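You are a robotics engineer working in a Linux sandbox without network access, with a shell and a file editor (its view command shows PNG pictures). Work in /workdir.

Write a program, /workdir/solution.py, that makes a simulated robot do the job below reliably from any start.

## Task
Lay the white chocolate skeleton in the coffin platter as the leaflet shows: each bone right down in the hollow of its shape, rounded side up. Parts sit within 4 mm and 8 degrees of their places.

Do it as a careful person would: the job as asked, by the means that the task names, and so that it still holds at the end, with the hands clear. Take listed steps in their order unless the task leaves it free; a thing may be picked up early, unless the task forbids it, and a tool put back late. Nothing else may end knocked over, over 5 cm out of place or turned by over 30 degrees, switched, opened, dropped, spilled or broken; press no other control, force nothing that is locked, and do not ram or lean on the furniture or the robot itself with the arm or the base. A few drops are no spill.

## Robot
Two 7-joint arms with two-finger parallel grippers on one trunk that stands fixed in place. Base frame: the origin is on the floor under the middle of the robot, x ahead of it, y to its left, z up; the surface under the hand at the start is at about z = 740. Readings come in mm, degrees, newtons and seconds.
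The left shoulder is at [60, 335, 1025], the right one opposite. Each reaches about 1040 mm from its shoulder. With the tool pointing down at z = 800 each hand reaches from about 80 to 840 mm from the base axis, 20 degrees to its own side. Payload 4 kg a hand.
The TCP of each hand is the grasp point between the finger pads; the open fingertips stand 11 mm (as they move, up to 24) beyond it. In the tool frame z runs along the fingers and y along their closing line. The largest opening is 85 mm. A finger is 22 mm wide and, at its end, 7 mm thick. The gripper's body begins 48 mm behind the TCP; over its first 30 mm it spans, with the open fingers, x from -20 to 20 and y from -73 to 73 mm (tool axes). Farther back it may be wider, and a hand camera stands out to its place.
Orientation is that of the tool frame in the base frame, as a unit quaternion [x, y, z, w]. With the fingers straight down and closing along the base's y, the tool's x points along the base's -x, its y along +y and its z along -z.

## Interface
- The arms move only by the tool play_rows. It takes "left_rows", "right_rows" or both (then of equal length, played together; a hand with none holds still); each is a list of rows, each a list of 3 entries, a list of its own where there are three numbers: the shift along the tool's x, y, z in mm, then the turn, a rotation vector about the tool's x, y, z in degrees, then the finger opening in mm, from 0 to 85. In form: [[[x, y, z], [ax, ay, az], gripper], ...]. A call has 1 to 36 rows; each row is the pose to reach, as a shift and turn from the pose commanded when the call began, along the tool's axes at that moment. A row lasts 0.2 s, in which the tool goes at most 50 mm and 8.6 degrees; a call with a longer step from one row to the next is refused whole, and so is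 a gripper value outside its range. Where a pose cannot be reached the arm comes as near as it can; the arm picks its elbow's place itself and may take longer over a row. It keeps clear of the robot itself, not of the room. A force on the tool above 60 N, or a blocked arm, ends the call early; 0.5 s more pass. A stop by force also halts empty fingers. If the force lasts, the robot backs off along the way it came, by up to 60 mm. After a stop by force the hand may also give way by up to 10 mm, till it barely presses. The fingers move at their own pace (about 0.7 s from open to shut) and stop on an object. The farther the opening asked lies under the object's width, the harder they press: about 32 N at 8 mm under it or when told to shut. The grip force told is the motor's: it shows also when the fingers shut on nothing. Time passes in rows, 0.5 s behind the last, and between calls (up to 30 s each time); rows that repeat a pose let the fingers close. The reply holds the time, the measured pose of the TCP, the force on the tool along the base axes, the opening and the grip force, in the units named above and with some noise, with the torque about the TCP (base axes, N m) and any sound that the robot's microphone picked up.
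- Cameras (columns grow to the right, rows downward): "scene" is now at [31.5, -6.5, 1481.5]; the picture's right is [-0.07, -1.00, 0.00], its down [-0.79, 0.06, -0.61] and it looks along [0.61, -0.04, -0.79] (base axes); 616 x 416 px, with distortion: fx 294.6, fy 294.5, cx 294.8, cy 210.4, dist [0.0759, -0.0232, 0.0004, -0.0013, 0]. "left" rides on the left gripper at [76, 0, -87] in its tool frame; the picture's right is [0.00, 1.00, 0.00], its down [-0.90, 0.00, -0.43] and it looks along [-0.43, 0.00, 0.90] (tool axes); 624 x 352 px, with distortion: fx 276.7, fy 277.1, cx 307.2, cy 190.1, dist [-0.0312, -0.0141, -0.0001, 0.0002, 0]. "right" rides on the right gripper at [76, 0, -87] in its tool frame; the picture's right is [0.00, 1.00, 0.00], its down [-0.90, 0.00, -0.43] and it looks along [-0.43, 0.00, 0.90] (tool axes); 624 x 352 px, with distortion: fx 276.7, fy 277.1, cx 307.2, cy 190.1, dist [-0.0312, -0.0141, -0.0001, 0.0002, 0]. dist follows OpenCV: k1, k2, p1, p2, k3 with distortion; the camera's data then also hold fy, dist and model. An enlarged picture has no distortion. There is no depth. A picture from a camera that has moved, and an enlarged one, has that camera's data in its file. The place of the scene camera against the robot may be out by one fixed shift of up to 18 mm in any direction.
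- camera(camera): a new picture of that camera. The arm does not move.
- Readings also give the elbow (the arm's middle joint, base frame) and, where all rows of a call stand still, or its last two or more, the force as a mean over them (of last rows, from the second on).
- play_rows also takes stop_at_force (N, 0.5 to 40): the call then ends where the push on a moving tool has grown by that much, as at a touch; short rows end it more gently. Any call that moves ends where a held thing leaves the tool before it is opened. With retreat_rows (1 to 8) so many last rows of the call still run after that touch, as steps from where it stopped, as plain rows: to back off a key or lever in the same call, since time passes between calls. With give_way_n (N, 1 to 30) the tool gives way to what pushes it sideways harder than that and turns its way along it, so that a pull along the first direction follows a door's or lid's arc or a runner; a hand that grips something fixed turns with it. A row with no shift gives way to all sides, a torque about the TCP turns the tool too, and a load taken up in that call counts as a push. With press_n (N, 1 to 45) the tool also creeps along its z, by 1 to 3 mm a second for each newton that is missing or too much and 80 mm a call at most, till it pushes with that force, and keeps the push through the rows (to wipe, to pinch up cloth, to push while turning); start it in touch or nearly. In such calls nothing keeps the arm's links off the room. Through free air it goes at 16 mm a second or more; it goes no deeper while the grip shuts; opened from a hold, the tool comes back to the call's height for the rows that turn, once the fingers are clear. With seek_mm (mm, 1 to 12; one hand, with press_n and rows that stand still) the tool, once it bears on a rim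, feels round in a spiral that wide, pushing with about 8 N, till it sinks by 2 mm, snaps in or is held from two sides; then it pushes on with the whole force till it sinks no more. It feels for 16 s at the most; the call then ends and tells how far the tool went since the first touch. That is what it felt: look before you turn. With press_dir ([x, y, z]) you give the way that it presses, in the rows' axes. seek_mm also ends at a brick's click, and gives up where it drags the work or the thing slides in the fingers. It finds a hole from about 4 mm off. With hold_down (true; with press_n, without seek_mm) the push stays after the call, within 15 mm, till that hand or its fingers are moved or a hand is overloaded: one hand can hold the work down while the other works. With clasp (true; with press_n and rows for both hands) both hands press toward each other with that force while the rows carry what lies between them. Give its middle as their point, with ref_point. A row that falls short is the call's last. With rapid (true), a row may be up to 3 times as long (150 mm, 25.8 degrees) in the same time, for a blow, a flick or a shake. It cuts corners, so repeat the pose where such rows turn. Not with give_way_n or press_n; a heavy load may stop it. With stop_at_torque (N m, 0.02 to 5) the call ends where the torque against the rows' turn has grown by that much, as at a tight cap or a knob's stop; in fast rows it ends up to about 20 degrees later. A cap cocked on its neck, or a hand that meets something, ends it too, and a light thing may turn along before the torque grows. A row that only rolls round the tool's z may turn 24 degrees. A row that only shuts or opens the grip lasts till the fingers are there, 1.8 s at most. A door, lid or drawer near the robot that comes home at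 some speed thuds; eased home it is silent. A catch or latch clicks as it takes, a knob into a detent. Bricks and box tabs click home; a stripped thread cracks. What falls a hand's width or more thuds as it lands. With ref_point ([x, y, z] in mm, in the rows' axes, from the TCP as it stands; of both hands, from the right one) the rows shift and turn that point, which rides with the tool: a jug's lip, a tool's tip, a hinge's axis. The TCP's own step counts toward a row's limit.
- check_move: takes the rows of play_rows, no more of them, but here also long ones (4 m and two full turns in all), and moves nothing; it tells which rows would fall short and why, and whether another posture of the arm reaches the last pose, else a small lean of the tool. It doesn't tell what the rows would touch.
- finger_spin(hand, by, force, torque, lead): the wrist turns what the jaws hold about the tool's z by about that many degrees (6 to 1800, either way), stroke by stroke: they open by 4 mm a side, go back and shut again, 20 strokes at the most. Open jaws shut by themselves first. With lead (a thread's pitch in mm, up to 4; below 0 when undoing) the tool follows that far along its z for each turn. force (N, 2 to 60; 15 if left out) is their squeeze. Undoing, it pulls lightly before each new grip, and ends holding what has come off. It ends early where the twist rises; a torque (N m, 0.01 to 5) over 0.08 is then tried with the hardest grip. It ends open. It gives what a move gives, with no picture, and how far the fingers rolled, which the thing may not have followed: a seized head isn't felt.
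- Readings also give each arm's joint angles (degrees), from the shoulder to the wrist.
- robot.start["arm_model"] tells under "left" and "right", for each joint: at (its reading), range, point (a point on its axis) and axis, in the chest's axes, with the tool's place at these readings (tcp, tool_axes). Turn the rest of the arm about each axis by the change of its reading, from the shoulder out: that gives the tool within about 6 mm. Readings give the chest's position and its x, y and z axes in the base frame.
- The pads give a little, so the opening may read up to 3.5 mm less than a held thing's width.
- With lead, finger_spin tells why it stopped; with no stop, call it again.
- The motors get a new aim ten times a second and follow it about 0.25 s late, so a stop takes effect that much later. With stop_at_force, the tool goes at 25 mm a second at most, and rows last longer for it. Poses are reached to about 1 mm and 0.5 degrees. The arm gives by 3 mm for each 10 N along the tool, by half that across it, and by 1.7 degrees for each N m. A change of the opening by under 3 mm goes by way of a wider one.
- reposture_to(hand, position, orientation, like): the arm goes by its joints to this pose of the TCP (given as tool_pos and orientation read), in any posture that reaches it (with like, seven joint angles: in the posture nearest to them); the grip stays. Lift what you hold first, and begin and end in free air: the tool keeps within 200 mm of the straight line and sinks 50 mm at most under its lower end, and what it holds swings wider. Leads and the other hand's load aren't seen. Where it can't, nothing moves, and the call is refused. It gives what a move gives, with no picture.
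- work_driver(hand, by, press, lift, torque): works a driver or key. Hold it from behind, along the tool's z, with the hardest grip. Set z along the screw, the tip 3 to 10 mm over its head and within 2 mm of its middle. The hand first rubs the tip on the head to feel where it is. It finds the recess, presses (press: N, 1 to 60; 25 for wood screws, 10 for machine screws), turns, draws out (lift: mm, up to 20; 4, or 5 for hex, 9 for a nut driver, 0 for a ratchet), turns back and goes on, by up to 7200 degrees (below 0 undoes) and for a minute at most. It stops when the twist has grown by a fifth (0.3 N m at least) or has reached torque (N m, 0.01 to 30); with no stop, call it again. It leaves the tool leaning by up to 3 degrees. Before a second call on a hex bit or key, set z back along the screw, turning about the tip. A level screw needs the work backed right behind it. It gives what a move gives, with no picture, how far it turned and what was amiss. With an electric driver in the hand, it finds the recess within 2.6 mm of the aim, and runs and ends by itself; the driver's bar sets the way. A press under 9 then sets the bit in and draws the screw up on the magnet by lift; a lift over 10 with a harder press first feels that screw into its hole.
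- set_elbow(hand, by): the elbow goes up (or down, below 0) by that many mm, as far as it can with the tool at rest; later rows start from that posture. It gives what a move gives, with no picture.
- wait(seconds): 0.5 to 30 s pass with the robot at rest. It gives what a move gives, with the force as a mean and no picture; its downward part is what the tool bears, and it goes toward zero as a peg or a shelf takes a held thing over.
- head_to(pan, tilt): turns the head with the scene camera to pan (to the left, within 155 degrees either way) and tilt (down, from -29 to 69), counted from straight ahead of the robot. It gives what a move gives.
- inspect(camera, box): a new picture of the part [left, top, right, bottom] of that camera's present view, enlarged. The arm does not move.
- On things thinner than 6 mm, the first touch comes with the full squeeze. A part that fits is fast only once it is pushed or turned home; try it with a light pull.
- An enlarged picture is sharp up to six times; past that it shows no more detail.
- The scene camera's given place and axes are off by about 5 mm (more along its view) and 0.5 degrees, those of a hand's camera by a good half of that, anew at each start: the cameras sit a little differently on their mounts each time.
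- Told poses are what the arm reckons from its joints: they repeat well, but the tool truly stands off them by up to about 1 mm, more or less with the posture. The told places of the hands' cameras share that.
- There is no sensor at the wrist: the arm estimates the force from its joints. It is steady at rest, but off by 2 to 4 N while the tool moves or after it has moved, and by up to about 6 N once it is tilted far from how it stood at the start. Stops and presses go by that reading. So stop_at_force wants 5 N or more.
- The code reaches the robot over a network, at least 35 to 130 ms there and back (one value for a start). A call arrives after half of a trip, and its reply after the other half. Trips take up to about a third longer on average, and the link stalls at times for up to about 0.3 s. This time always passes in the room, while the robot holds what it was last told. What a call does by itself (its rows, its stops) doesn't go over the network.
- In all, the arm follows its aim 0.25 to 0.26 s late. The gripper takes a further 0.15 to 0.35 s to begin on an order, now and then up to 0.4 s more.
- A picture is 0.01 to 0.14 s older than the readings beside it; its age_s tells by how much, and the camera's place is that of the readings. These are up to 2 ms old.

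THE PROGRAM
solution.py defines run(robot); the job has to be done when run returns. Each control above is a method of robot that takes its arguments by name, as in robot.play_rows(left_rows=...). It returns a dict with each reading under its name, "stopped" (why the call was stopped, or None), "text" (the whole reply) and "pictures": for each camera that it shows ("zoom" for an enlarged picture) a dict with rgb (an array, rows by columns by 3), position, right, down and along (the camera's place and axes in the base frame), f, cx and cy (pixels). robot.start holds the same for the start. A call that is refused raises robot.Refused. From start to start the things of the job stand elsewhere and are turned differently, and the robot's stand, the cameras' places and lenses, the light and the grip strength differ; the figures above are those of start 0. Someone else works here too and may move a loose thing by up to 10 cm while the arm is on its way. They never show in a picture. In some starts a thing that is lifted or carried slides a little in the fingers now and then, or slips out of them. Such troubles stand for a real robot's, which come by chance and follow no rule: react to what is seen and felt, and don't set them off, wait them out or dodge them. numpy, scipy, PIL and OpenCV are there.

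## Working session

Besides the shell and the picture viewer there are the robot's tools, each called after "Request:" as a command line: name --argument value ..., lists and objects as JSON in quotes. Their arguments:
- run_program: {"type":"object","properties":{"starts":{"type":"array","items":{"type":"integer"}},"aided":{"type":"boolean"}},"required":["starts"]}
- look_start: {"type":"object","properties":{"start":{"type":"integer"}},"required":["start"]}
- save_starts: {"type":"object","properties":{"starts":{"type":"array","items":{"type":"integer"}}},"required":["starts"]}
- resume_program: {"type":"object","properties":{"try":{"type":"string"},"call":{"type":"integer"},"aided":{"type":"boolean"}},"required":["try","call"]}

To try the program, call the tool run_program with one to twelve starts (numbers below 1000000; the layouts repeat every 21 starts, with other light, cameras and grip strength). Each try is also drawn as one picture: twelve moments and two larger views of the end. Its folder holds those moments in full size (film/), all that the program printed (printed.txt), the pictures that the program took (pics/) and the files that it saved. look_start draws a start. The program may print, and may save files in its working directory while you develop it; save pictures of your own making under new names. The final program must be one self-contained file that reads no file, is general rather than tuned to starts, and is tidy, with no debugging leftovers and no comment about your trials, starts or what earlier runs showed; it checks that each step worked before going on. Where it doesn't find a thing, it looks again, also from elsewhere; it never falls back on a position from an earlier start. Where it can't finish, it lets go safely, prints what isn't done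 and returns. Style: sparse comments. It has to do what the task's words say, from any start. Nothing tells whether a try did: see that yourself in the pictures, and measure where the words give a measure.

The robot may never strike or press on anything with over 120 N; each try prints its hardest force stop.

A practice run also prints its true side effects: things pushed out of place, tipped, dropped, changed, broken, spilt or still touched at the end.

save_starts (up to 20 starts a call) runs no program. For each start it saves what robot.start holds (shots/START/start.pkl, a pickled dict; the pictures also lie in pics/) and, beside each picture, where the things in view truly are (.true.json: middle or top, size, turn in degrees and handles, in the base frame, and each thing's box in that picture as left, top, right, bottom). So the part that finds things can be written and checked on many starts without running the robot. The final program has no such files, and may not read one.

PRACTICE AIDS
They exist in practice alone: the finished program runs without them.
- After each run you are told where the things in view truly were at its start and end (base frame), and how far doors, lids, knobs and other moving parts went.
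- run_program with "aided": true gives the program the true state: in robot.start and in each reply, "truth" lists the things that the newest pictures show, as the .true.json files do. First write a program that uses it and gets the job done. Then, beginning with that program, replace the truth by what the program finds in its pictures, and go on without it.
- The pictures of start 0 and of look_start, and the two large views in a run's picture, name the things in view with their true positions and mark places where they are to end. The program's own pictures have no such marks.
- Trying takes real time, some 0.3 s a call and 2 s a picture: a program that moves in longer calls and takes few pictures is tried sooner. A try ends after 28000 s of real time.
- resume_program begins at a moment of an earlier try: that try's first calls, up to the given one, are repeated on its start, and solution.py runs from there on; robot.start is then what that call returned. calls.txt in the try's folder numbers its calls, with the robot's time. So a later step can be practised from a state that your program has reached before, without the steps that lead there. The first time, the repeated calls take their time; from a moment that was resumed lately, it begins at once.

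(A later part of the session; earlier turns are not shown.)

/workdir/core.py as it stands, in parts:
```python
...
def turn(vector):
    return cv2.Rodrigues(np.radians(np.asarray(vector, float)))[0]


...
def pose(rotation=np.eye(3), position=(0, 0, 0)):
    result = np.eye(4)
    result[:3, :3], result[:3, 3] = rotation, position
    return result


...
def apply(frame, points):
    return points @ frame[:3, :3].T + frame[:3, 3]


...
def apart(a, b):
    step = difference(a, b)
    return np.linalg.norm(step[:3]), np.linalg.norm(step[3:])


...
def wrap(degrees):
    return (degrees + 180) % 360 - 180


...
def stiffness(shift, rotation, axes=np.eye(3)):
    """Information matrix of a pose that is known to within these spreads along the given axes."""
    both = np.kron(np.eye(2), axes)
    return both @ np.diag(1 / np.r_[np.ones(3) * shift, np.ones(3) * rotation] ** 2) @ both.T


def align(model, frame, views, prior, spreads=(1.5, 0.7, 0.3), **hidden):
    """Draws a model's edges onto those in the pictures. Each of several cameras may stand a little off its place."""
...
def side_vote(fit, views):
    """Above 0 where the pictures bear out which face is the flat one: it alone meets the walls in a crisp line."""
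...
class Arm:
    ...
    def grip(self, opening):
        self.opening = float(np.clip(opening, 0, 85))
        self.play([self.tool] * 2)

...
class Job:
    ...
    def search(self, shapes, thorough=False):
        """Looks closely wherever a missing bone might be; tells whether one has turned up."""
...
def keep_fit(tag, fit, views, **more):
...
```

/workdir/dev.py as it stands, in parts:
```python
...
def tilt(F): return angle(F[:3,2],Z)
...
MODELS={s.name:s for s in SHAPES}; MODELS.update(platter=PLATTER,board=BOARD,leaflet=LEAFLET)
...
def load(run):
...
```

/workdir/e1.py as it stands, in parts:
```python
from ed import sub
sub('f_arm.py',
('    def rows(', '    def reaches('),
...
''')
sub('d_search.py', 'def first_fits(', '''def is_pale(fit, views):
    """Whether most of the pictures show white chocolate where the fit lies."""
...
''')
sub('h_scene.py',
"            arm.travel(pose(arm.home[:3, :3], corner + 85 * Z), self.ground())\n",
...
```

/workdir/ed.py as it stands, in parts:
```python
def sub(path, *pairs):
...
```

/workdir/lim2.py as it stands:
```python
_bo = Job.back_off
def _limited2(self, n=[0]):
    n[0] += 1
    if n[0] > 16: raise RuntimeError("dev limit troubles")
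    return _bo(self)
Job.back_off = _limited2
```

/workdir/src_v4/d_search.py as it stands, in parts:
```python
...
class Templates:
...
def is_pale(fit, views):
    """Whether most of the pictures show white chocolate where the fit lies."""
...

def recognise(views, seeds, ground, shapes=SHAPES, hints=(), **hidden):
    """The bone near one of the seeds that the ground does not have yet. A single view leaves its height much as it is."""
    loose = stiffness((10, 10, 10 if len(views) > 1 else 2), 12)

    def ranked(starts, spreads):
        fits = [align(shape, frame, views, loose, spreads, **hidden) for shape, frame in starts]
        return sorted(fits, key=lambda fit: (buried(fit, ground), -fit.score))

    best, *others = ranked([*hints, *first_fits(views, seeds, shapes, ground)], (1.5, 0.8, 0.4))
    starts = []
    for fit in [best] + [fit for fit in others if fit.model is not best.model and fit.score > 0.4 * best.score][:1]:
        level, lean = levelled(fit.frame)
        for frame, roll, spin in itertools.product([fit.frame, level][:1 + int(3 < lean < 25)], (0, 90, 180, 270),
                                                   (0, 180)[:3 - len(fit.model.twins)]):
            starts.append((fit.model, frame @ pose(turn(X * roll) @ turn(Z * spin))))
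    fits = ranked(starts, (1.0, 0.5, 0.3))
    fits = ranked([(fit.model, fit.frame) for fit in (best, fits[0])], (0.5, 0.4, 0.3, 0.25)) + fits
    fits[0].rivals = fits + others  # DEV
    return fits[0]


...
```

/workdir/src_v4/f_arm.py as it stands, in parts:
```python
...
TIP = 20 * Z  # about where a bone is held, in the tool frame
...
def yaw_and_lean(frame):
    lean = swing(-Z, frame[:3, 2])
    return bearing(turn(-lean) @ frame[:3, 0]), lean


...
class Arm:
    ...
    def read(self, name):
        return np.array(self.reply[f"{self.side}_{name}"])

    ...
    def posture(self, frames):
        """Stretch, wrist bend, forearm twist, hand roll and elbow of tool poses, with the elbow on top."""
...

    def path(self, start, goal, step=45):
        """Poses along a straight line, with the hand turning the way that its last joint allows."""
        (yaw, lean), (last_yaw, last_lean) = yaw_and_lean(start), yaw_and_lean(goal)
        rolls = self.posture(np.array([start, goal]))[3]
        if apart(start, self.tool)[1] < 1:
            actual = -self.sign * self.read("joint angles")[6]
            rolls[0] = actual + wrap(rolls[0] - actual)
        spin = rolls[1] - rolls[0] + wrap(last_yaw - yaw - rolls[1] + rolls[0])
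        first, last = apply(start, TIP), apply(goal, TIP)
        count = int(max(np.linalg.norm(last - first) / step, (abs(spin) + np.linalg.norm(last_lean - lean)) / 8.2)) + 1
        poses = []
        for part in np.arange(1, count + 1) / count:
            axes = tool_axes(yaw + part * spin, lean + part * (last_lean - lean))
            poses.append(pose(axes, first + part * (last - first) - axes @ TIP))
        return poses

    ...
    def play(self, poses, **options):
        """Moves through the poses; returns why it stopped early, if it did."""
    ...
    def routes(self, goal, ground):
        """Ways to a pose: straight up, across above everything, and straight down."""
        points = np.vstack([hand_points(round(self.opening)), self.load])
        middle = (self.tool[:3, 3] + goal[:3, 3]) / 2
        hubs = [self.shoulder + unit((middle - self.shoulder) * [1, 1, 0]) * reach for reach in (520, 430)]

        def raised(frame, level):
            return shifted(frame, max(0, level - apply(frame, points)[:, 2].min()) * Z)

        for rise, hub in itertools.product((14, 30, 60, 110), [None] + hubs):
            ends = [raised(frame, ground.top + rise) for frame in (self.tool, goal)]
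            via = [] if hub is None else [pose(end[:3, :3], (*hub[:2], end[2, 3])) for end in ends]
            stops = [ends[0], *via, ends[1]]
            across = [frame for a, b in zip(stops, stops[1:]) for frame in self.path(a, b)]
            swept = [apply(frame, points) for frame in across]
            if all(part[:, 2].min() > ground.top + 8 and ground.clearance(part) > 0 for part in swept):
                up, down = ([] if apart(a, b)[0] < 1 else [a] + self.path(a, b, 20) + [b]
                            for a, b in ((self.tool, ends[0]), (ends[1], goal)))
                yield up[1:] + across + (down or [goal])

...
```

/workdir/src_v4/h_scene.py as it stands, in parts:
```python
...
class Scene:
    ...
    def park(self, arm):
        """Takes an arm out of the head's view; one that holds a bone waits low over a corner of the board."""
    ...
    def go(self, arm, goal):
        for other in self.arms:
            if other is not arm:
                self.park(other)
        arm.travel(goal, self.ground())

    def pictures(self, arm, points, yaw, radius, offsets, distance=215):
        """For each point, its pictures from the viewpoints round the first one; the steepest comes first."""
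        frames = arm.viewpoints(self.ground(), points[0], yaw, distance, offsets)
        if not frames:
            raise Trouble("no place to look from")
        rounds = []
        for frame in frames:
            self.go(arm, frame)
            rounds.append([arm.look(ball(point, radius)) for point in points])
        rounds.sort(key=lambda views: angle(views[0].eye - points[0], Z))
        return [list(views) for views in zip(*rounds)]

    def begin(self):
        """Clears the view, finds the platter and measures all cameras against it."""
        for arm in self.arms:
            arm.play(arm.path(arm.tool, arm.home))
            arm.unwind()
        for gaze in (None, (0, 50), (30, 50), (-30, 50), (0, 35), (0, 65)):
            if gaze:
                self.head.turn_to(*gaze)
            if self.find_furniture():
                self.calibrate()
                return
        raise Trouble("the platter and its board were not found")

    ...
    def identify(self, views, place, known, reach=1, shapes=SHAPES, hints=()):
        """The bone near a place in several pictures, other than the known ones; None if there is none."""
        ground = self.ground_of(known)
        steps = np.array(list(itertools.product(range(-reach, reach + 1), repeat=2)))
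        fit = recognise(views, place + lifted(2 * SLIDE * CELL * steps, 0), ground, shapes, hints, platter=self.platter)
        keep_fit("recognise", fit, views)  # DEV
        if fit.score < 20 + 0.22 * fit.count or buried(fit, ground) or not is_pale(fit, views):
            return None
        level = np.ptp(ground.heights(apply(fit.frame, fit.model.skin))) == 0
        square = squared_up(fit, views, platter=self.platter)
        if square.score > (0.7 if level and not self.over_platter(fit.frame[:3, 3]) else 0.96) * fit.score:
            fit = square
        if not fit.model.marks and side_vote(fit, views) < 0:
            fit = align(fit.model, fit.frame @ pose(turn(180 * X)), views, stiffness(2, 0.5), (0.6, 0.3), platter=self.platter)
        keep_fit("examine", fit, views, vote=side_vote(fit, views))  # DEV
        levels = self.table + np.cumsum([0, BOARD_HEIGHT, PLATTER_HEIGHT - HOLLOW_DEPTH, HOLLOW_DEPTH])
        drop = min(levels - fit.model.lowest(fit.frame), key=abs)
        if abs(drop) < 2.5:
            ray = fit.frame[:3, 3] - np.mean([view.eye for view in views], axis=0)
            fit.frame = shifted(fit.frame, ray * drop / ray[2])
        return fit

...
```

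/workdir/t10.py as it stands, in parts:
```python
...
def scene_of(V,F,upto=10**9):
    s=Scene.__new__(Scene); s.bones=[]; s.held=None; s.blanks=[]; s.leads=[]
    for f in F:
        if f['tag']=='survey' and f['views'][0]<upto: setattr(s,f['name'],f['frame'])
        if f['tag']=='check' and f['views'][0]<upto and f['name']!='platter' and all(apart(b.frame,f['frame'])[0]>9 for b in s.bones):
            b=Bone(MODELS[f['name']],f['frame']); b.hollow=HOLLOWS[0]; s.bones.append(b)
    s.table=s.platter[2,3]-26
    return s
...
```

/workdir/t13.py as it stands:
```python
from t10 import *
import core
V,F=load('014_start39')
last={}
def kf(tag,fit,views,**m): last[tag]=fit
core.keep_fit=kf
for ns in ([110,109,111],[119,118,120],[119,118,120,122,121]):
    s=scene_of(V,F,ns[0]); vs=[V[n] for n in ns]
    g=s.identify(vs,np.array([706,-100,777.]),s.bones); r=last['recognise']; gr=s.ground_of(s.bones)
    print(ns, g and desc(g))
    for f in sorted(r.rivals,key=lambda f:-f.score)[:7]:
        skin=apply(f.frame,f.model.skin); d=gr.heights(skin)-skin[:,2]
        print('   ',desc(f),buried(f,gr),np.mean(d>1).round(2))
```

View /workdir/pics/show.png

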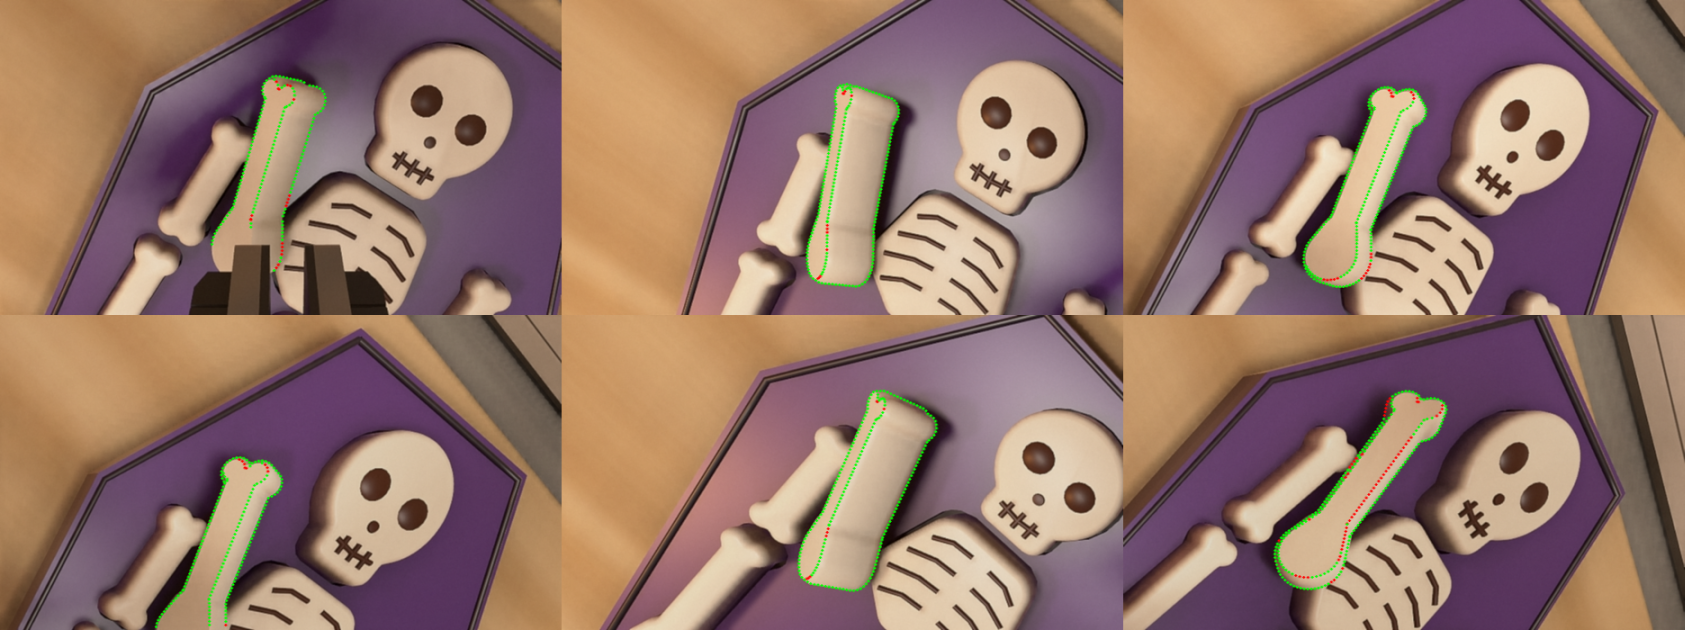

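```bash
cd /workdir; cat > e2.py <<'E'
from ed import sub
sub('d_search.py',
'def recognise(views,', '''def lookalikes(fit, shapes):
    """Shapes of about the fit's width that share an end with it, at all rolls."""
    for shape in shapes:
        longer, wider, _ = shape.corners.max(0) - fit.model.corners.max(0)
        if abs(wider) < 5:
            for shift, roll, spin in itertools.product({longer, -longer}, range(0, 360, 45), (0, 180)[:3 - len(shape.twins)]):
                yield shape, fit.frame @ pose(turn(X * roll) @ turn(Z * spin), shift * X)


def recognise(views,''',
'''    fits = ranked([(fit.model, fit.frame) for fit in (best, fits[0])], (0.5, 0.4, 0.3, 0.25)) + fits
''','''    if len(views) > 1 and fits[0].score < 0.55 * fits[0].count and is_pale(fits[0], views):
        fits = ranked(lookalikes(fits[0], shapes), (1.5, 0.8, 0.4))
    fits = ranked([(fit.model, fit.frame) for fit in (best, fits[0])], (0.5, 0.4, 0.3, 0.25)) + fits
''')
sub('f_arm.py',
('    def path(self, start','        first, last = apply(start, TIP)'),
'''    def spin(self, start, goal):
        """The hand's turn about the vertical between two poses, the way round that its last joint allows."""
        joints = self.read("joint angles")
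        rolls = wrap(self.posture(np.array([start, goal]))[3] + 180 * (joints[5] < 0))
        if apart(start, self.tool)[1] < 1:
            actual = -self.sign * joints[6]
            rolls[0] = actual + wrap(rolls[0] - actual)
        roll = rolls[1] - rolls[0]
        return roll + wrap(yaw_and_lean(goal)[0] - yaw_and_lean(start)[0] - roll)

    def path(self, start, goal, step=45, spin=None):
        """Poses along a straight line; the hand turns the short way unless a spin is given."""
        (yaw, lean), (last_yaw, last_lean) = yaw_and_lean(start), yaw_and_lean(goal)
        spin = wrap(last_yaw - yaw) if spin is None else spin
''',
'for frame in self.path(a, b)]','for frame in self.path(a, b, spin=self.spin(a, b))]')
sub('h_scene.py',
'arm.play(arm.path(arm.tool, arm.home))','arm.play(arm.path(arm.tool, arm.home, spin=arm.spin(arm.tool, arm.home)))',
'''            if other is not arm:
                self.park(other)
        arm.travel''','''            if other is not arm:
                self.park(other)
        if arm.read("joint angles")[5] < 0 and not len(arm.load):  # the wrist has flipped over
            self.park(arm)
        arm.travel''',
'''        rounds = []
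        for frame in frames:
''','''        rounds, arm.opening = [], 85.0
        for frame in frames:
''')
E
python3 e2.py; ./build.sh lim2.py; time python3 t13.py | grep -v "^  "
```

```text
[110, 109, 111] forea [705.  -99.4 777.1] y-157.2 T133.2 sc520/614 sh0.92 | 2nd forea T46 338
[119, 118, 120] None
[119, 118, 120, 122, 121] forea [705.1 -99.5 777.1] y-157.2 T133.3 sc681/945 sh0.86 | 2nd forea T45 510
real	0m27.980s
user	0m27.679s
sys	0m0.344s
```

```bash
cd /workdir; cat > e2.py <<'E'
from ed import sub
sub('h_scene.py',
'''        rounds, arm.opening = [], 85.0
        for frame in frames:
            self.go(arm, frame)
''','''        rounds = []
        for frame in frames:
            self.go(arm, frame)
            if arm.opening < 85:
                arm.grip(85)
''')
E
python3 e2.py; ./build.sh lim2.py; (timeout 560 python3 t12.py 1 10 014_start39 > o1.txt 2>&1 &) ; timeout 560 python3 t12.py 2 10 014_start24 014_start5 > o2.txt 2>&1; cat o1.txt o2.txt | cut -c1-230
```

```text
  [136, 138, 140] 163 thigh [ 834.8 -430.8  755.2] y40.6 T17.0 sc439/427 sh0.99 | 2nd thigh T162 235 0.6 thigh bone [834.0, -433.0, 755.0] -139.0 15
  [253, 252, 254] 82 thigh [707.2 -98.8 771.8] y-156.7 T81.9 sc86/273 sh0.70 | 2nd forea T167 77 4.4 forearm [705.0, -101.0, 777.0] -157.0 134
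014_start39 48 6.1 s [0.32, 0.45, 0.49, 0.6, 0.69, 0.71, 0.73, 0.77] false [(-0.01, 229), (0.01, 363), (0.06, 440)]
014_start24 22 5.5 s [0.72, 0.8, 0.81, 0.89, 0.9, 0.91, 0.91, 0.94] false [(-0.25, 218), (-0.22, 301), (-0.12, 323)]
014_start5 40 5.2 s [0.56, 0.64, 0.7, 0.74, 0.76, 0.77, 0.79, 0.79] false [(-0.01, 492), (0.03, 421), (0.13, 453)]
```

```bash
cd /workdir; ls runs | tr '\n' ' '; cat > t15.py <<'E'
from t10 import *
import sys,glob,os
for d in sorted(sum((glob.glob('runs/'+g) for g in sys.argv[1:]),[])):
    run=os.path.basename(d)
    if not os.path.exists(d+'/views.pkl'): continue
    V,F=load(run)
    for f in F:
        if f['tag']=='examine' and f['name'] in('thigh bone','upper arm bone'):
            vs=[V[k] for k in f['views']]; T=[t for t in vs[0].truth if 'choc' in t['name']]
            if not T: continue
            t=min(T,key=lambda t:np.linalg.norm(t['centre']-f['frame'][:3,3]))
            if f['name'] not in t['name'] or np.linalg.norm(t['centre']-f['frame'][:3,3])>6 or 70<t['tilt']<110: continue
            s=scene_of(V,F,f['views'][0]); m=MODELS[f['name']]
            fits=[align(m,f['frame']@pose(turn(r*X)),vs,stiffness(2,.5),(.6,.3),platter=s.platter) for r in (0,180)]
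            fits.sort(key=lambda g:tilt(g.frame))
            print(run,f['views'],m.name[:5],t['tilt'],round(tilt(f['frame'])),'vote_up %.1f'%side_vote(fits[0],vs),'up %d/%d down %d/%d'%(fits[0].score,fits[0].count,fits[1].score,fits[1].count),'crease %.2f'%((fits[1].score-fits[0].score)/max(1,fits[1].count-fits[0].count)),flush=True)
E
(python3 t15.py '010*' '011*' '012*' '013_start1*' > o1.txt 2>&1 &); python3 t15.py '014*' '013_start[2-9]*' > o2.txt 2>&1; sleep 20; cat o1.txt o2.txt > o3.txt; wc -l o3.txt; python3 - <<'E'
import re,numpy as np
R=[]
for l in open('/workdir/o3.txt'):
    m=re.search(r'\] (\w+) (\d+) (\d+) vote_up (\S+) up (\S+) down (\S+) crease (\S+)',l)
    if m: R.append((int(m[2]),float(m[4]),float(m[7]),l.strip()))
up=[r for r in R if r[0]<90]; dn=[r for r in R if r[0]>90]
print(len(up),len(dn))
print('UP by vote'); [print(r[3]) for r in sorted(up,key=lambda r:r[1])[:6]]
print('UP by crease'); [print(r[3]) for r in sorted(up,key=lambda r:-r[2])[:6]]
print('DOWN by vote'); [print(r[3]) for r in sorted(dn,key=lambda r:-r[1])[:6]]
print('DOWN by crease'); [print(r[3]) for r in sorted(dn,key=lambda r:r[2])[:6]]
E
```

```text
002_start1 004_start0 005_start13 005_start16 006_start11 006_start19 006_start5 007_start16 008_start16 009_start16 010_start11 010_start16 010_start19 011_start13 011_start14 011_start15 011_start17 011_start5 011_start6 012_start5 013_start22 013_start23 013_start25 013_start28 013_start30 013_start39 013_start41 013_start5 014_start24 014_start29 014_start31 014_start33 014_start39 014_start5 167 o3.txt
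165 2
UP by vote
014_start39 [136, 138, 140] thigh 15 164 vote_up -0.4 up 441/428 down 164/698 crease -1.02
011_start13 [125, 124, 126] upper 30 31 vote_up 0.8 up 334/317 down 164/502 crease -0.91
013_start25 [103, 104, 102] thigh 17 18 vote_up 1.2 up 448/438 down 306/745 crease -0.46
014_start39 [78, 77, 79] upper 31 31 vote_up 1.2 up 321/297 down 116/488 crease -1.07
011_start13 [128, 127, 129] upper 30 31 vote_up 1.4 up 289/303 down 136/505 crease -0.76
011_start15 [102, 101, 103] upper 0 0 vote_up 1.5 up 321/324 down 120/584 crease -0.77
UP by crease
011_start14 [83, 82, 84] upper 0 0 vote_up 8.4 up 158/328 down 134/526 crease -0.12
013_start5 [239, 237, 241] upper 0 0 vote_up 5.4 up 268/327 down 224/563 crease -0.19
011_start14 [105, 104, 106] upper 0 0 vote_up 8.7 up 150/330 down 103/524 crease -0.24
013_start5 [165, 168, 162] upper 0 0 vote_up 5.5 up 292/329 down 225/562 crease -0.29
013_start5 [92, 95, 89] upper 0 0 vote_up 5.6 up 288/327 down 217/553 crease -0.31
013_start28 [74, 72, 76] thigh 0 0 vote_up 6.8 up 407/447 down 306/723 crease -0.36
DOWN by vote
010_start11 [52, 51, 53] upper 180 180 vote_up -4.9 up 281/326 down 308/532 crease 0.13
011_start13 [85, 84, 86] upper 180 180 vote_up -7.4 up 252/329 down 399/524 crease 0.76
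DOWN by crease
010_start11 [52, 51, 53] upper 180 180 vote_up -4.9 up 281/326 down 308/532 crease 0.13
011_start13 [85, 84, 86] upper 180 180 vote_up -7.4 up 252/329 down 399/524 crease 0.76
```

```bash
cd /workdir; sed -e 's/or 70<t\[.tilt.\]<110/or not 70<t["tilt"]<110/' -e '/fits.sort/d' t15.py > t16.py; (python3 t16.py '010*' '011*' '012*' > o1.txt 2>&1 &); python3 t16.py '014*' '013*' > o2.txt 2>&1; cat o1.txt o2.txt | sed 's/crease.*//'
```

```text
010_start11 [57, 56, 58] upper 90 78 vote_up 0.0 up 305/347 down 269/311 
010_start11 [72, 71, 73] upper 90 90 vote_up 12.0 up 364/366 down 339/362 
010_start19 [85, 84, 86] upper 90 89 vote_up 0.0 up 198/281 down 191/276 
010_start19 [88, 87, 89] upper 90 90 vote_up 0.0 up 293/310 down 278/312 
010_start19 [93, 92, 94] upper 90 79 vote_up 0.0 up 258/322 down 250/316 
011_start13 [90, 89, 91] upper 90 90 vote_up 9.6 up 343/368 down 305/316 
011_start13 [90, 89, 91, 92, 93] upper 90 90 vote_up 15.1 up 607/647 down 528/595 
```

```bash
cd /workdir; cat > e2.py <<'E'
from ed import sub
sub('h_scene.py',
('        if not fit.model.marks and side_vote','        keep_fit("examine"'),
'''        if not fit.model.marks:
            over = align(fit.model, fit.frame @ pose(turn(180 * X)), views, stiffness(2, 0.5), (0.6, 0.3), platter=self.platter)
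            fit = max(fit, over, key=lambda side: side_vote(side, views) + 0.03 * side.score)
''')
E
python3 e2.py; ./build.sh lim2.py; rm -rf src_v5; cp -r src src_v5; python3 t13.py | grep -v "^  "
```

```text
[110, 109, 111] forea [705.  -99.4 777.1] y-157.2 T133.2 sc520/614 sh0.92 | 2nd forea T46 338
[119, 118, 120] None
[119, 118, 120, 122, 121] forea [705.1 -99.5 777.1] y-157.2 T133.3 sc681/945 sh0.86 | 2nd forea T45 510
```

Request:
run_program --starts '[42,43,44,45,46,47,48,49,50,51]' --aided false

```text
start 42: the program ran to its end; ended at 817 s after 639 calls; force stops 0; side effects: none; picture: runs/015_start42/film.png
truly, at the start (base frame, mm): coffin platter middle [650.0, -44.0, 759.0], turned -90.0 degrees; chocolate skull middle [504.0, -415.0, 760.0], turned -110.0 degrees; chocolate rib cage middle [450.0, 135.0, 748.0], turned -176.0 degrees; chocolate spine middle [783.0, -149.0, 760.0], turned -130.0 degrees; chocolate pelvis middle [829.0, 246.0, 754.0], turned -180.0 degrees; chocolate upper arm bone middle [514.0, 191.0, 760.0], turned 147.0 degrees; chocolate upper arm bone middle [685.0, -403.0, 760.0], turned -66.0 degrees; chocolate forearm middle [512.0, -182.0, 760.0], turned 3.0 degrees; chocolate forearm middle [474.0, 292.0, 756.0], turned 115.0 degrees; chocolate thigh bone middle [783.0, -295.0, 760.0], turned -50.0 degrees; chocolate thigh bone middle [614.0, 190.0, 760.0], turned -99.0 degrees; chocolate shin bone middle [797.0, 319.0, 760.0], turned 68.0 degrees; chocolate shin bone middle [513.0, -347.0, 760.0], turned 135.0 degrees; chocolate foot middle [521.0, 126.0, 760.0], turned 175.0 degrees; chocolate foot middle [495.0, 40.0, 760.0], turned -59.0 degrees; bone board middle [650.0, -42.0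, 746.0], turned -90.0 degrees
truly, at the end (base frame, mm): coffin platter middle [650.0, -44.0, 759.0], turned -90.0 degrees; chocolate skull middle [651.0, 98.0, 768.0], turned -90.0 degrees; chocolate rib cage middle [650.0, 42.0, 768.0], turned -90.0 degrees; chocolate spine middle [651.0, -4.0, 768.0], turned -90.0 degrees; chocolate pelvis middle [651.0, -42.0, 768.0], turned -90.0 degrees; chocolate upper arm bone middle [598.0, 40.0, 768.0], turned -90.0 degrees; chocolate upper arm bone middle [703.0, 41.0, 768.0], turned 90.0 degrees; chocolate forearm middle [596.0, -22.0, 768.0], turned -90.0 degrees; chocolate forearm middle [705.0, -21.0, 768.0], turned -90.0 degrees; chocolate thigh bone middle [631.0, -95.0, 768.0], turned -90.0 degrees; chocolate thigh bone middle [670.0, -95.0, 768.0], turned -90.0 degrees; chocolate shin bone middle [631.0, -160.0, 768.0], turned -90.0 degrees; chocolate shin bone middle [669.0, -160.0, 768.0], turned 90.0 degrees; chocolate foot middle [674.0, -203.0, 768.0], turned 1.0 degrees; chocolate foot middle [628.0, -203.0, 768.0], turned 180.0 degrees
Looking again: the shin bone has moved
The skeleton is laid in the platter.

start 43: the program ran to its end; ended at 664 s after 562 calls; force stops 0; side effects: none; picture: runs/015_start43/film.png
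truly, at the start (base frame, mm): coffin platter middle [616.0, -40.0, 759.0], turned -169.0 degrees; chocolate skull middle [529.0, -206.0, 760.0], turned -11.0 degrees; chocolate rib cage middle [704.0, 161.0, 760.0], turned -57.0 degrees; chocolate spine middle [521.0, -383.0, 760.0], turned 93.0 degrees; chocolate pelvis middle [788.0, 154.0, 760.0], turned 37.0 degrees; chocolate upper arm bone middle [505.0, 123.0, 760.0], turned 77.0 degrees; chocolate upper arm bone middle [791.0, -344.0, 760.0], turned 156.0 degrees; chocolate forearm middle [622.0, -248.0, 760.0], turned 3.0 degrees; chocolate forearm middle [472.0, 283.0, 755.0], turned -116.0 degrees; chocolate thigh bone middle [774.0, -282.0, 760.0], turned -28.0 degrees; chocolate thigh bone middle [632.0, 231.0, 760.0], turned 110.0 degrees; chocolate shin bone middle [767.0, 313.0, 760.0], turned 54.0 degrees; chocolate shin bone middle [552.0, -328.0, 760.0], turned 33.0 degrees; chocolate foot middle [763.0, 222.0, 760.0], turned 92.0 degrees; chocolate foot middle [679.0, -298.0, 760.0], turned 150.0 degrees; bone board middle [650.0, -42.0, 746.0], turned -90.0 degrees
truly, at the end (base frame, mm): coffin platter middle [616.0, -41.0, 759.0], turned -169.0 degrees; chocolate skull middle [756.0, -14.0, 768.0], turned -169.0 degrees; chocolate rib cage middle [701.0, -25.0, 768.0], turned -169.0 degrees; chocolate spine middle [655.0, -33.0, 768.0], turned -169.0 degrees; chocolate pelvis middle [618.0, -40.0, 768.0], turned -169.0 degrees; chocolate upper arm bone middle [708.0, -77.0, 768.0], turned 11.0 degrees; chocolate upper arm bone middle [689.0, 27.0, 768.0], turned -169.0 degrees; chocolate forearm middle [648.0, -91.0, 768.0], turned -169.0 degrees; chocolate forearm middle [628.0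, 18.0, 768.0], turned -168.0 degrees; chocolate thigh bone middle [569.0, -69.0, 768.0], turned 11.0 degrees; chocolate thigh bone middle [562.0, -32.0, 768.0], turned -169.0 degrees; chocolate shin bone middle [499.0, -43.0, 768.0], turned 11.0 degrees; chocolate shin bone middle [506.0, -81.0, 768.0], turned 11.0 degrees; chocolate foot middle [456.0, -48.0, 768.0], turned 101.0 degrees; chocolate foot middle [464.0, -93.0, 768.0], turned -78.0 degrees
Looking again: stopped in row 11 (left hand): the held thing left the tool; the commanded pose is now the measured one
Looking again: the foot has moved
The skeleton is laid in the platter.

start 44: the program ran to its end; ended at 739 s after 615 calls; force stops 0; side effects: none; picture: runs/015_start44/film.png
truly, at the start (base frame, mm): coffin platter middle [650.0, -44.0, 759.0], turned -90.0 degrees; chocolate skull middle [502.0, -396.0, 760.0], turned -56.0 degrees; chocolate rib cage middle [675.0, 227.0, 760.0], turned -103.0 degrees; chocolate spine middle [594.0, -343.0, 760.0], turned 111.0 degrees; chocolate pelvis middle [791.0, 272.0, 760.0], turned -59.0 degrees; chocolate upper arm bone middle [540.0, 199.0, 760.0], turned 45.0 degrees; chocolate upper arm bone middle [754.0, -418.0, 760.0], turned -54.0 degrees; chocolate forearm middle [472.0, -103.0, 756.0], turned 167.0 degrees; chocolate forearm middle [605.0, 352.0, 759.0], turned 94.0 degrees; chocolate thigh bone middle [745.0, -316.0, 760.0], turned 117.0 degrees; chocolate thigh bone middle [614.0, 190.0, 760.0], turned -99.0 degrees; chocolate shin bone middle [852.0, 215.0, 748.0], turned 16.0 degrees; chocolate shin bone middle [584.0, -445.0, 748.0], turned -5.0 degrees; chocolate foot middle [521.0, 333.0, 760.0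], turned -136.0 degrees; chocolate foot middle [463.0, -52.0, 748.0], turned 99.0 degrees; bone board middle [650.0, -42.0, 746.0], turned -90.0 degrees
truly, at the end (base frame, mm): coffin platter middle [650.0, -44.0, 759.0], turned -90.0 degrees; chocolate skull middle [651.0, 98.0, 768.0], turned -90.0 degrees; chocolate rib cage middle [650.0, 42.0, 768.0], turned -90.0 degrees; chocolate spine middle [650.0, -5.0, 768.0], turned 90.0 degrees; chocolate pelvis middle [650.0, -41.0, 768.0], turned -90.0 degrees; chocolate upper arm bone middle [597.0, 39.0, 768.0], turned 90.0 degrees; chocolate upper arm bone middle [704.0, 40.0, 768.0], turned 90.0 degrees; chocolate forearm middle [594.0, -21.0, 768.0], turned -90.0 degrees; chocolate forearm middle [705.0, -21.0, 768.0], turned -89.0 degrees; chocolate thigh bone middle [669.0, -95.0, 768.0], turned 90.0 degrees; chocolate thigh bone middle [631.0, -95.0, 768.0], turned -90.0 degrees; chocolate shin bone middle [631.0, -160.0, 768.0], turned 90.0 degrees; chocolate shin bone middle [669.0, -161.0, 768.0], turned 90.0 degrees; chocolate foot middle [628.0, -202.0, 768.0], turned -180.0 degrees; chocolate foot middle [672.0, -204.0, 768.0], turned 0.0 degrees
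Looking again: the shin bone has moved
The skeleton is laid in the platter.

start 45: the program ran to its end; ended at 730 s after 563 calls; force stops 0; side effects: none; picture: runs/015_start45/film.png
truly, at the start (base frame, mm): coffin platter middle [700.0, 6.0, 759.0], turned -90.0 degrees; chocolate skull middle [659.0, -410.0, 748.0], turned 70.0 degrees; chocolate rib cage middle [628.0, 377.0, 760.0], turned -124.0 degrees; chocolate spine middle [671.0, -341.0, 760.0], turned -116.0 degrees; chocolate pelvis middle [522.0, 330.0, 754.0], turned 154.0 degrees; chocolate upper arm bone middle [592.0, 253.0, 760.0], turned -176.0 degrees; chocolate upper arm bone middle [856.0, -360.0, 760.0], turned -51.0 degrees; chocolate forearm middle [549.0, 23.0, 760.0], turned 103.0 degrees; chocolate forearm middle [551.0, 146.0, 760.0], turned 28.0 degrees; chocolate thigh bone middle [775.0, -286.0, 760.0], turned -78.0 degrees; chocolate thigh bone middle [664.0, 240.0, 760.0], turned -99.0 degrees; chocolate shin bone middle [863.0, 359.0, 760.0], turned 157.0 degrees; chocolate shin bone middle [587.0, -341.0, 760.0], turned 79.0 degrees; chocolate foot middle [728.0, 373.0, 760.0], turned -136.0 degrees; chocolate foot middle [828.0, -187.0, 760.0], turned -130.0 degrees; bone board middle [700.0, 8.0, 746.0], turned -90.0 degrees
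truly, at the end (base frame, mm): coffin platter middle [700.0, 6.0, 759.0], turned -90.0 degrees; chocolate skull middle [700.0, 149.0, 768.0], turned -90.0 degrees; chocolate rib cage middle [700.0, 92.0, 768.0], turned -90.0 degrees; chocolate spine middle [700.0, 45.0, 768.0], turned 90.0 degrees; chocolate pelvis middle [701.0, 8.0, 768.0], turned -90.0 degrees; chocolate upper arm bone middle [647.0, 89.0, 768.0], turned -90.0 degrees; chocolate upper arm bone middle [753.0, 90.0, 768.0], turned -90.0 degrees; chocolate forearm middle [755.0, 28.0, 768.0], turned -89.0 degrees; chocolate forearm middle [646.0, 28.0, 768.0], turned -90.0 degrees; chocolate thigh bone middle [719.0, -45.0, 768.0], turned 90.0 degrees; chocolate thigh bone middle [681.0, -45.0, 768.0], turned 90.0 degrees; chocolate shin bone middle [719.0, -110.0, 768.0], turned 90.0 degrees; chocolate shin bone middle [681.0, -110.0, 768.0], turned 90.0 degrees; chocolate foot middle [676.0, -153.0, 768.0], turned 180.0 degrees; chocolate foot middle [723.0, -152.0, 768.0], turned 2.0 degrees
Looking again: stopped in row 4 (right hand): the held thing left the tool; the commanded pose is now the measured one
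The skeleton is laid in the platter.

start 46: the program ran to its end; ended at 794 s after 633 calls; force stops 0; side effects: none; picture: runs/015_start46/film.png
truly, at the start (base frame, mm): coffin platter middle [650.0, -44.0, 759.0], turned -90.0 degrees; chocolate skull middle [511.0, -132.0, 760.0], turned -76.0 degrees; chocolate rib cage middle [442.0, -25.0, 748.0], turned -69.0 degrees; chocolate spine middle [732.0, -309.0, 760.0], turned 29.0 degrees; chocolate pelvis middle [463.0, 124.0, 748.0], turned 0.0 degrees; chocolate upper arm bone middle [567.0, 178.0, 760.0], turned 53.0 degrees; chocolate upper arm bone middle [702.0, -380.0, 760.0], turned -45.0 degrees; chocolate forearm middle [818.0, -381.0, 759.0], turned -9.0 degrees; chocolate forearm middle [474.0, 288.0, 757.0], turned -147.0 degrees; chocolate thigh bone middle [827.0, -337.0, 757.0], turned 20.0 degrees; chocolate thigh bone middle [664.0, 195.0, 760.0], turned -30.0 degrees; chocolate shin bone middle [805.0, 262.0, 760.0], turned -46.0 degrees; chocolate shin bone middle [531.0, -397.0, 760.0], turned -163.0 degrees; chocolate foot middle [705.0, 367.0, 748.0], turned 78.0 degrees; chocolate foot middle [492.0, -204.0, 760.0], turned -129.0 degrees; bone board middle [650.0, -42.0, 746.0], turned -90.0 degrees
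truly, at the end (base frame, mm): coffin platter middle [650.0, -44.0, 759.0], turned -90.0 degrees; chocolate skull middle [650.0, 98.0, 768.0], turned -90.0 degrees; chocolate rib cage middle [650.0, 42.0, 768.0], turned -90.0 degrees; chocolate spine middle [650.0, -5.0, 768.0], turned -90.0 degrees; chocolate pelvis middle [651.0, -43.0, 768.0], turned -90.0 degrees; chocolate upper arm bone middle [703.0, 40.0, 768.0], turned 91.0 degrees; chocolate upper arm bone middle [598.0, 41.0, 768.0], turned -90.0 degrees; chocolate forearm middle [595.0, -22.0, 768.0], turned -90.0 degrees; chocolate forearm middle [706.0, -21.0, 768.0], turned -89.0 degrees; chocolate thigh bone middle [668.0, -95.0, 768.0], turned 90.0 degrees; chocolate thigh bone middle [631.0, -95.0, 768.0], turned -90.0 degrees; chocolate shin bone middle [631.0, -161.0, 768.0], turned -90.0 degrees; chocolate shin bone middle [669.0, -160.0, 768.0], turned 91.0 degrees; chocolate foot middle [628.0, -203.0, 768.0], turned -180.0 degrees; chocolate foot middle [674.0, -203.0, 768.0], turned 0.0 degrees
The skeleton is laid in the platter.

start 47: the program ran to its end; ended at 1130 s after 794 calls; force stops 0; side effects: none; picture: runs/015_start47/film.png
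truly, at the start (base frame, mm): coffin platter middle [700.0, 6.0, 759.0], turned -90.0 degrees; chocolate skull middle [515.0, -60.0, 755.0], turned 173.0 degrees; chocolate rib cage middle [875.0, 271.0, 757.0], turned 26.0 degrees; chocolate spine middle [853.0, -14.0, 760.0], turned -127.0 degrees; chocolate pelvis middle [499.0, 126.0, 748.0], turned -7.0 degrees; chocolate upper arm bone middle [561.0, 113.0, 760.0], turned 21.0 degrees; chocolate upper arm bone middle [774.0, -376.0, 760.0], turned -134.0 degrees; chocolate forearm middle [535.0, 47.0, 760.0], turned 14.0 degrees; chocolate forearm middle [738.0, 431.0, 748.0], turned -4.0 degrees; chocolate thigh bone middle [889.0, -258.0, 748.0], turned -84.0 degrees; chocolate thigh bone middle [688.0, 237.0, 760.0], turned -45.0 degrees; chocolate shin bone middle [786.0, 305.0, 760.0], turned -50.0 degrees; chocolate shin bone middle [637.0, -303.0, 760.0], turned 29.0 degrees; chocolate foot middle [664.0, 409.0, 754.0], turned 119.0 degrees; chocolate foot middle [730.0, -400.0, 748.0], turned -163.0 degrees; bone board middle [700.0, 8.0, 746.0], turned -90.0 degrees
truly, at the end (base frame, mm): coffin platter middle [700.0, 6.0, 759.0], turned -90.0 degrees; chocolate skull middle [700.0, 149.0, 768.0], turned -90.0 degrees; chocolate rib cage middle [700.0, 93.0, 768.0], turned -90.0 degrees; chocolate spine middle [700.0, 46.0, 768.0], turned -90.0 degrees; chocolate pelvis middle [700.0, 8.0, 768.0], turned -90.0 degrees; chocolate upper arm bone middle [647.0, 90.0, 768.0], turned -90.0 degrees; chocolate upper arm bone middle [754.0, 90.0, 768.0], turned -90.0 degrees; chocolate forearm middle [646.0, 28.0, 768.0], turned -90.0 degrees; chocolate forearm middle [756.0, 28.0, 768.0], turned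 -89.0 degrees; chocolate thigh bone middle [680.0, -45.0, 768.0], turned 90.0 degrees; chocolate thigh bone middle [719.0, -44.0, 768.0], turned -90.0 degrees; chocolate shin bone middle [719.0, -110.0, 768.0], turned -90.0 degrees; chocolate shin bone middle [681.0, -110.0, 768.0], turned 90.0 degrees; chocolate foot middle [677.0, -153.0, 768.0], turned -180.0 degrees; chocolate foot middle [723.0, -153.0, 768.0], turned 1.0 degrees
Looking again: stopped in row 19 (right hand): the held thing left the tool; the commanded pose is now the measured one
Looking again: the forearm did not come up
The skeleton is laid in the platter.

start 48: the program ran to its end; ended at 797 s after 592 calls; force stops 0; side effects: none; picture: runs/015_start48/film.png
truly, at the start (base frame, mm): coffin platter middle [626.0, -41.0, 759.0], turned 89.0 degrees; chocolate skull middle [564.0, -465.0, 748.0], turned -75.0 degrees; chocolate rib cage middle [524.0, 359.0, 756.0], turned -160.0 degrees; chocolate spine middle [442.0, -255.0, 748.0], turned 133.0 degrees; chocolate pelvis middle [843.0, 204.0, 748.0], turned 92.0 degrees; chocolate upper arm bone middle [511.0, 175.0, 760.0], turned -32.0 degrees; chocolate upper arm bone middle [798.0, -378.0, 760.0], turned -166.0 degrees; chocolate forearm middle [697.0, -454.0, 755.0], turned 80.0 degrees; chocolate forearm middle [517.0, 274.0, 760.0], turned -79.0 degrees; chocolate thigh bone middle [758.0, -274.0, 760.0], turned -69.0 degrees; chocolate thigh bone middle [614.0, 190.0, 760.0], turned -99.0 degrees; chocolate shin bone middle [704.0, 380.0, 748.0], turned -176.0 degrees; chocolate shin bone middle [535.0, -331.0, 760.0], turned -34.0 degrees; chocolate foot middle [616.0, 377.0, 748.0], turned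 -154.0 degrees; chocolate foot middle [848.0, -300.0, 748.0], turned 45.0 degrees; bone board middle [650.0, -42.0, 746.0], turned -90.0 degrees
truly, at the end (base frame, mm): coffin platter middle [626.0, -41.0, 759.0], turned 89.0 degrees; chocolate skull middle [624.0, -183.0, 768.0], turned 89.0 degrees; chocolate rib cage middle [625.0, -126.0, 768.0], turned 89.0 degrees; chocolate spine middle [624.0, -80.0, 768.0], turned 89.0 degrees; chocolate pelvis middle [626.0, -43.0, 768.0], turned 89.0 degrees; chocolate upper arm bone middle [677.0, -125.0, 768.0], turned -90.0 degrees; chocolate upper arm bone middle [571.0, -124.0, 768.0], turned 89.0 degrees; chocolate forearm middle [571.0, -61.0, 768.0], turned 89.0 degrees; chocolate forearm middle [680.0, -64.0, 768.0], turned 89.0 degrees; chocolate thigh bone middle [607.0, 11.0, 768.0], turned -91.0 degrees; chocolate thigh bone middle [646.0, 10.0, 768.0], turned 89.0 degrees; chocolate shin bone middle [609.0, 76.0, 768.0], turned -91.0 degrees; chocolate shin bone middle [647.0, 76.0, 768.0], turned -91.0 degrees; chocolate foot middle [651.0, 118.0, 768.0], turned -1.0 degrees; chocolate foot middle [605.0, 119.0, 768.0], turned -179.0 degrees
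The skeleton is laid in the platter.

start 49: the program ran to its end; ended at 777 s after 626 calls; force stops 0; side effects: none; picture: runs/015_start49/film.png
truly, at the start (base frame, mm): coffin platter middle [650.0, -94.0, 759.0], turned -90.0 degrees; chocolate skull middle [557.0, -330.0, 760.0], turned -86.0 degrees; chocolate rib cage middle [494.0, 30.0, 760.0], turned 168.0 degrees; chocolate spine middle [848.0, -351.0, 748.0], turned -6.0 degrees; chocolate pelvis middle [680.0, 272.0, 760.0], turned 82.0 degrees; chocolate upper arm bone middle [504.0, 165.0, 760.0], turned 143.0 degrees; chocolate upper arm bone middle [680.0, -506.0, 748.0], turned 90.0 degrees; chocolate forearm middle [597.0, -513.0, 749.0], turned 160.0 degrees; chocolate forearm middle [514.0, 261.0, 760.0], turned 135.0 degrees; chocolate thigh bone middle [785.0, -353.0, 760.0], turned 47.0 degrees; chocolate thigh bone middle [614.0, 140.0, 760.0], turned -99.0 degrees; chocolate shin bone middle [778.0, 253.0, 760.0], turned -96.0 degrees; chocolate shin bone middle [524.0, -403.0, 760.0], turned 22.0 degrees; chocolate foot middle [590.0, 242.0, 760.0], turned 130.0 degrees; chocolate foot middle [495.0, -128.0, 760.0], turned -123.0 degrees; bone board middle [650.0, -92.0, 746.0], turned -90.0 degrees
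truly, at the end (base frame, mm): coffin platter middle [650.0, -94.0, 759.0], turned -90.0 degrees; chocolate skull middle [651.0, 49.0, 768.0], turned -90.0 degrees; chocolate rib cage middle [650.0, -8.0, 768.0], turned -90.0 degrees; chocolate spine middle [650.0, -55.0, 768.0], turned 90.0 degrees; chocolate pelvis middle [649.0, -92.0, 768.0], turned -89.0 degrees; chocolate upper arm bone middle [597.0, -10.0, 768.0], turned 90.0 degrees; chocolate upper arm bone middle [703.0, -9.0, 768.0], turned -90.0 degrees; chocolate forearm middle [596.0, -72.0, 768.0], turned -90.0 degrees; chocolate forearm middle [705.0, -72.0, 768.0], turned -89.0 degrees; chocolate thigh bone middle [631.0, -145.0, 768.0], turned 90.0 degrees; chocolate thigh bone middle [670.0, -145.0, 768.0], turned 90.0 degrees; chocolate shin bone middle [631.0, -209.0, 768.0], turned -91.0 degrees; chocolate shin bone middle [669.0, -210.0, 768.0], turned -90.0 degrees; chocolate foot middle [672.0, -253.0, 768.0], turned 0.0 degrees; chocolate foot middle [627.0, -253.0, 768.0], turned 180.0 degrees
Looking again: the pelvis has moved
The skeleton is laid in the platter.

start 50: the program ran to its end; ended at 659 s after 552 calls; force stops 0; side effects: none; picture: runs/015_start50/film.png
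truly, at the start (base frame, mm): coffin platter middle [650.0, 6.0, 759.0], turned -90.0 degrees; chocolate skull middle [479.0, -96.0, 758.0], turned 162.0 degrees; chocolate rib cage middle [772.0, 358.0, 760.0], turned -131.0 degrees; chocolate spine middle [525.0, -205.0, 760.0], turned -165.0 degrees; chocolate pelvis middle [473.0, 324.0, 754.0], turned -153.0 degrees; chocolate upper arm bone middle [478.0, 166.0, 757.0], turned 176.0 degrees; chocolate upper arm bone middle [669.0, -265.0, 760.0], turned -65.0 degrees; chocolate forearm middle [732.0, -401.0, 748.0], turned 4.0 degrees; chocolate forearm middle [516.0, 23.0, 760.0], turned -139.0 degrees; chocolate thigh bone middle [789.0, -216.0, 760.0], turned -37.0 degrees; chocolate thigh bone middle [645.0, 254.0, 760.0], turned -10.0 degrees; chocolate shin bone middle [688.0, 425.0, 749.0], turned 7.0 degrees; chocolate shin bone middle [465.0, -242.0, 755.0], turned 16.0 degrees; chocolate foot middle [536.0, 234.0, 760.0], turned -164.0 degrees; chocolate foot middle [521.0, -45.0, 760.0], turned -178.0 degrees; bone board middle [650.0, 8.0, 746.0], turned -90.0 degrees
truly, at the end (base frame, mm): coffin platter middle [650.0, 6.0, 759.0], turned -90.0 degrees; chocolate skull middle [650.0, 148.0, 768.0], turned -90.0 degrees; chocolate rib cage middle [649.0, 92.0, 768.0], turned -90.0 degrees; chocolate spine middle [651.0, 46.0, 768.0], turned 90.0 degrees; chocolate pelvis middle [650.0, 8.0, 768.0], turned -90.0 degrees; chocolate upper arm bone middle [597.0, 90.0, 768.0], turned 90.0 degrees; chocolate upper arm bone middle [704.0, 90.0, 768.0], turned -90.0 degrees; chocolate forearm middle [706.0, 28.0, 768.0], turned -90.0 degrees; chocolate forearm middle [595.0, 28.0, 768.0],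 turned -90.0 degrees; chocolate thigh bone middle [669.0, -45.0, 768.0], turned 90.0 degrees; chocolate thigh bone middle [631.0, -45.0, 768.0], turned 90.0 degrees; chocolate shin bone middle [669.0, -110.0, 768.0], turned 90.0 degrees; chocolate shin bone middle [632.0, -110.0, 768.0], turned 90.0 degrees; chocolate foot middle [628.0, -153.0, 768.0], turned -180.0 degrees; chocolate foot middle [673.0, -153.0, 768.0], turned 1.0 degrees
The skeleton is laid in the platter.

start 51: the program ran to its end; ended at 836 s after 617 calls; force stops 0; side effects: none; picture: runs/015_start51/film.png
truly, at the start (base frame, mm): coffin platter middle [700.0, -44.0, 759.0], turned -90.0 degrees; chocolate skull middle [645.0, -393.0, 760.0], turned -90.0 degrees; chocolate rib cage middle [606.0, 262.0, 760.0], turned 166.0 degrees; chocolate spine middle [567.0, -388.0, 760.0], turned -62.0 degrees; chocolate pelvis middle [522.0, 200.0, 754.0], turned 180.0 degrees; chocolate upper arm bone middle [570.0, 65.0, 760.0], turned 176.0 degrees; chocolate upper arm bone middle [721.0, -447.0, 748.0], turned -21.0 degrees; chocolate forearm middle [526.0, -180.0, 757.0], turned 54.0 degrees; chocolate forearm middle [519.0, 272.0, 756.0], turned -15.0 degrees; chocolate thigh bone middle [808.0, -274.0, 760.0], turned -69.0 degrees; chocolate thigh bone middle [664.0, 190.0, 760.0], turned -99.0 degrees; chocolate shin bone middle [734.0, 323.0, 760.0], turned 33.0 degrees; chocolate shin bone middle [567.0, -441.0, 748.0], turned 0.0 degrees; chocolate foot middle [726.0, 270.0, 760.0], turned -163.0 degrees; chocolate foot middle [838.0, -337.0, 760.0], turned -94.0 degrees; bone board middle [700.0, -42.0, 746.0], turned -90.0 degrees
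truly, at the end (base frame, mm): coffin platter middle [700.0, -44.0, 759.0], turned -90.0 degrees; chocolate skull middle [700.0, 99.0, 768.0], turned -90.0 degrees; chocolate rib cage middle [700.0, 42.0, 768.0], turned -90.0 degrees; chocolate spine middle [700.0, -4.0, 768.0], turned 90.0 degrees; chocolate pelvis middle [700.0, -42.0, 768.0], turned -90.0 degrees; chocolate upper arm bone middle [647.0, 39.0, 768.0], turned 90.0 degrees; chocolate upper arm bone middle [752.0, 41.0, 768.0], turned -90.0 degrees; chocolate forearm middle [755.0, -22.0, 768.0], turned -90.0 degrees; chocolate forearm middle [645.0, -22.0, 768.0], turned -90.0 degrees; chocolate thigh bone middle [719.0, -95.0, 768.0], turned 90.0 degrees; chocolate thigh bone middle [681.0, -95.0, 768.0], turned -90.0 degrees; chocolate shin bone middle [681.0, -160.0, 768.0], turned -90.0 degrees; chocolate shin bone middle [720.0, -160.0, 768.0], turned -89.0 degrees; chocolate foot middle [678.0, -203.0, 768.0], turned -179.0 degrees; chocolate foot middle [723.0, -203.0, 768.0], turned 0.0 degrees
Looking again: the spine has moved
The skeleton is laid in the platter.
```

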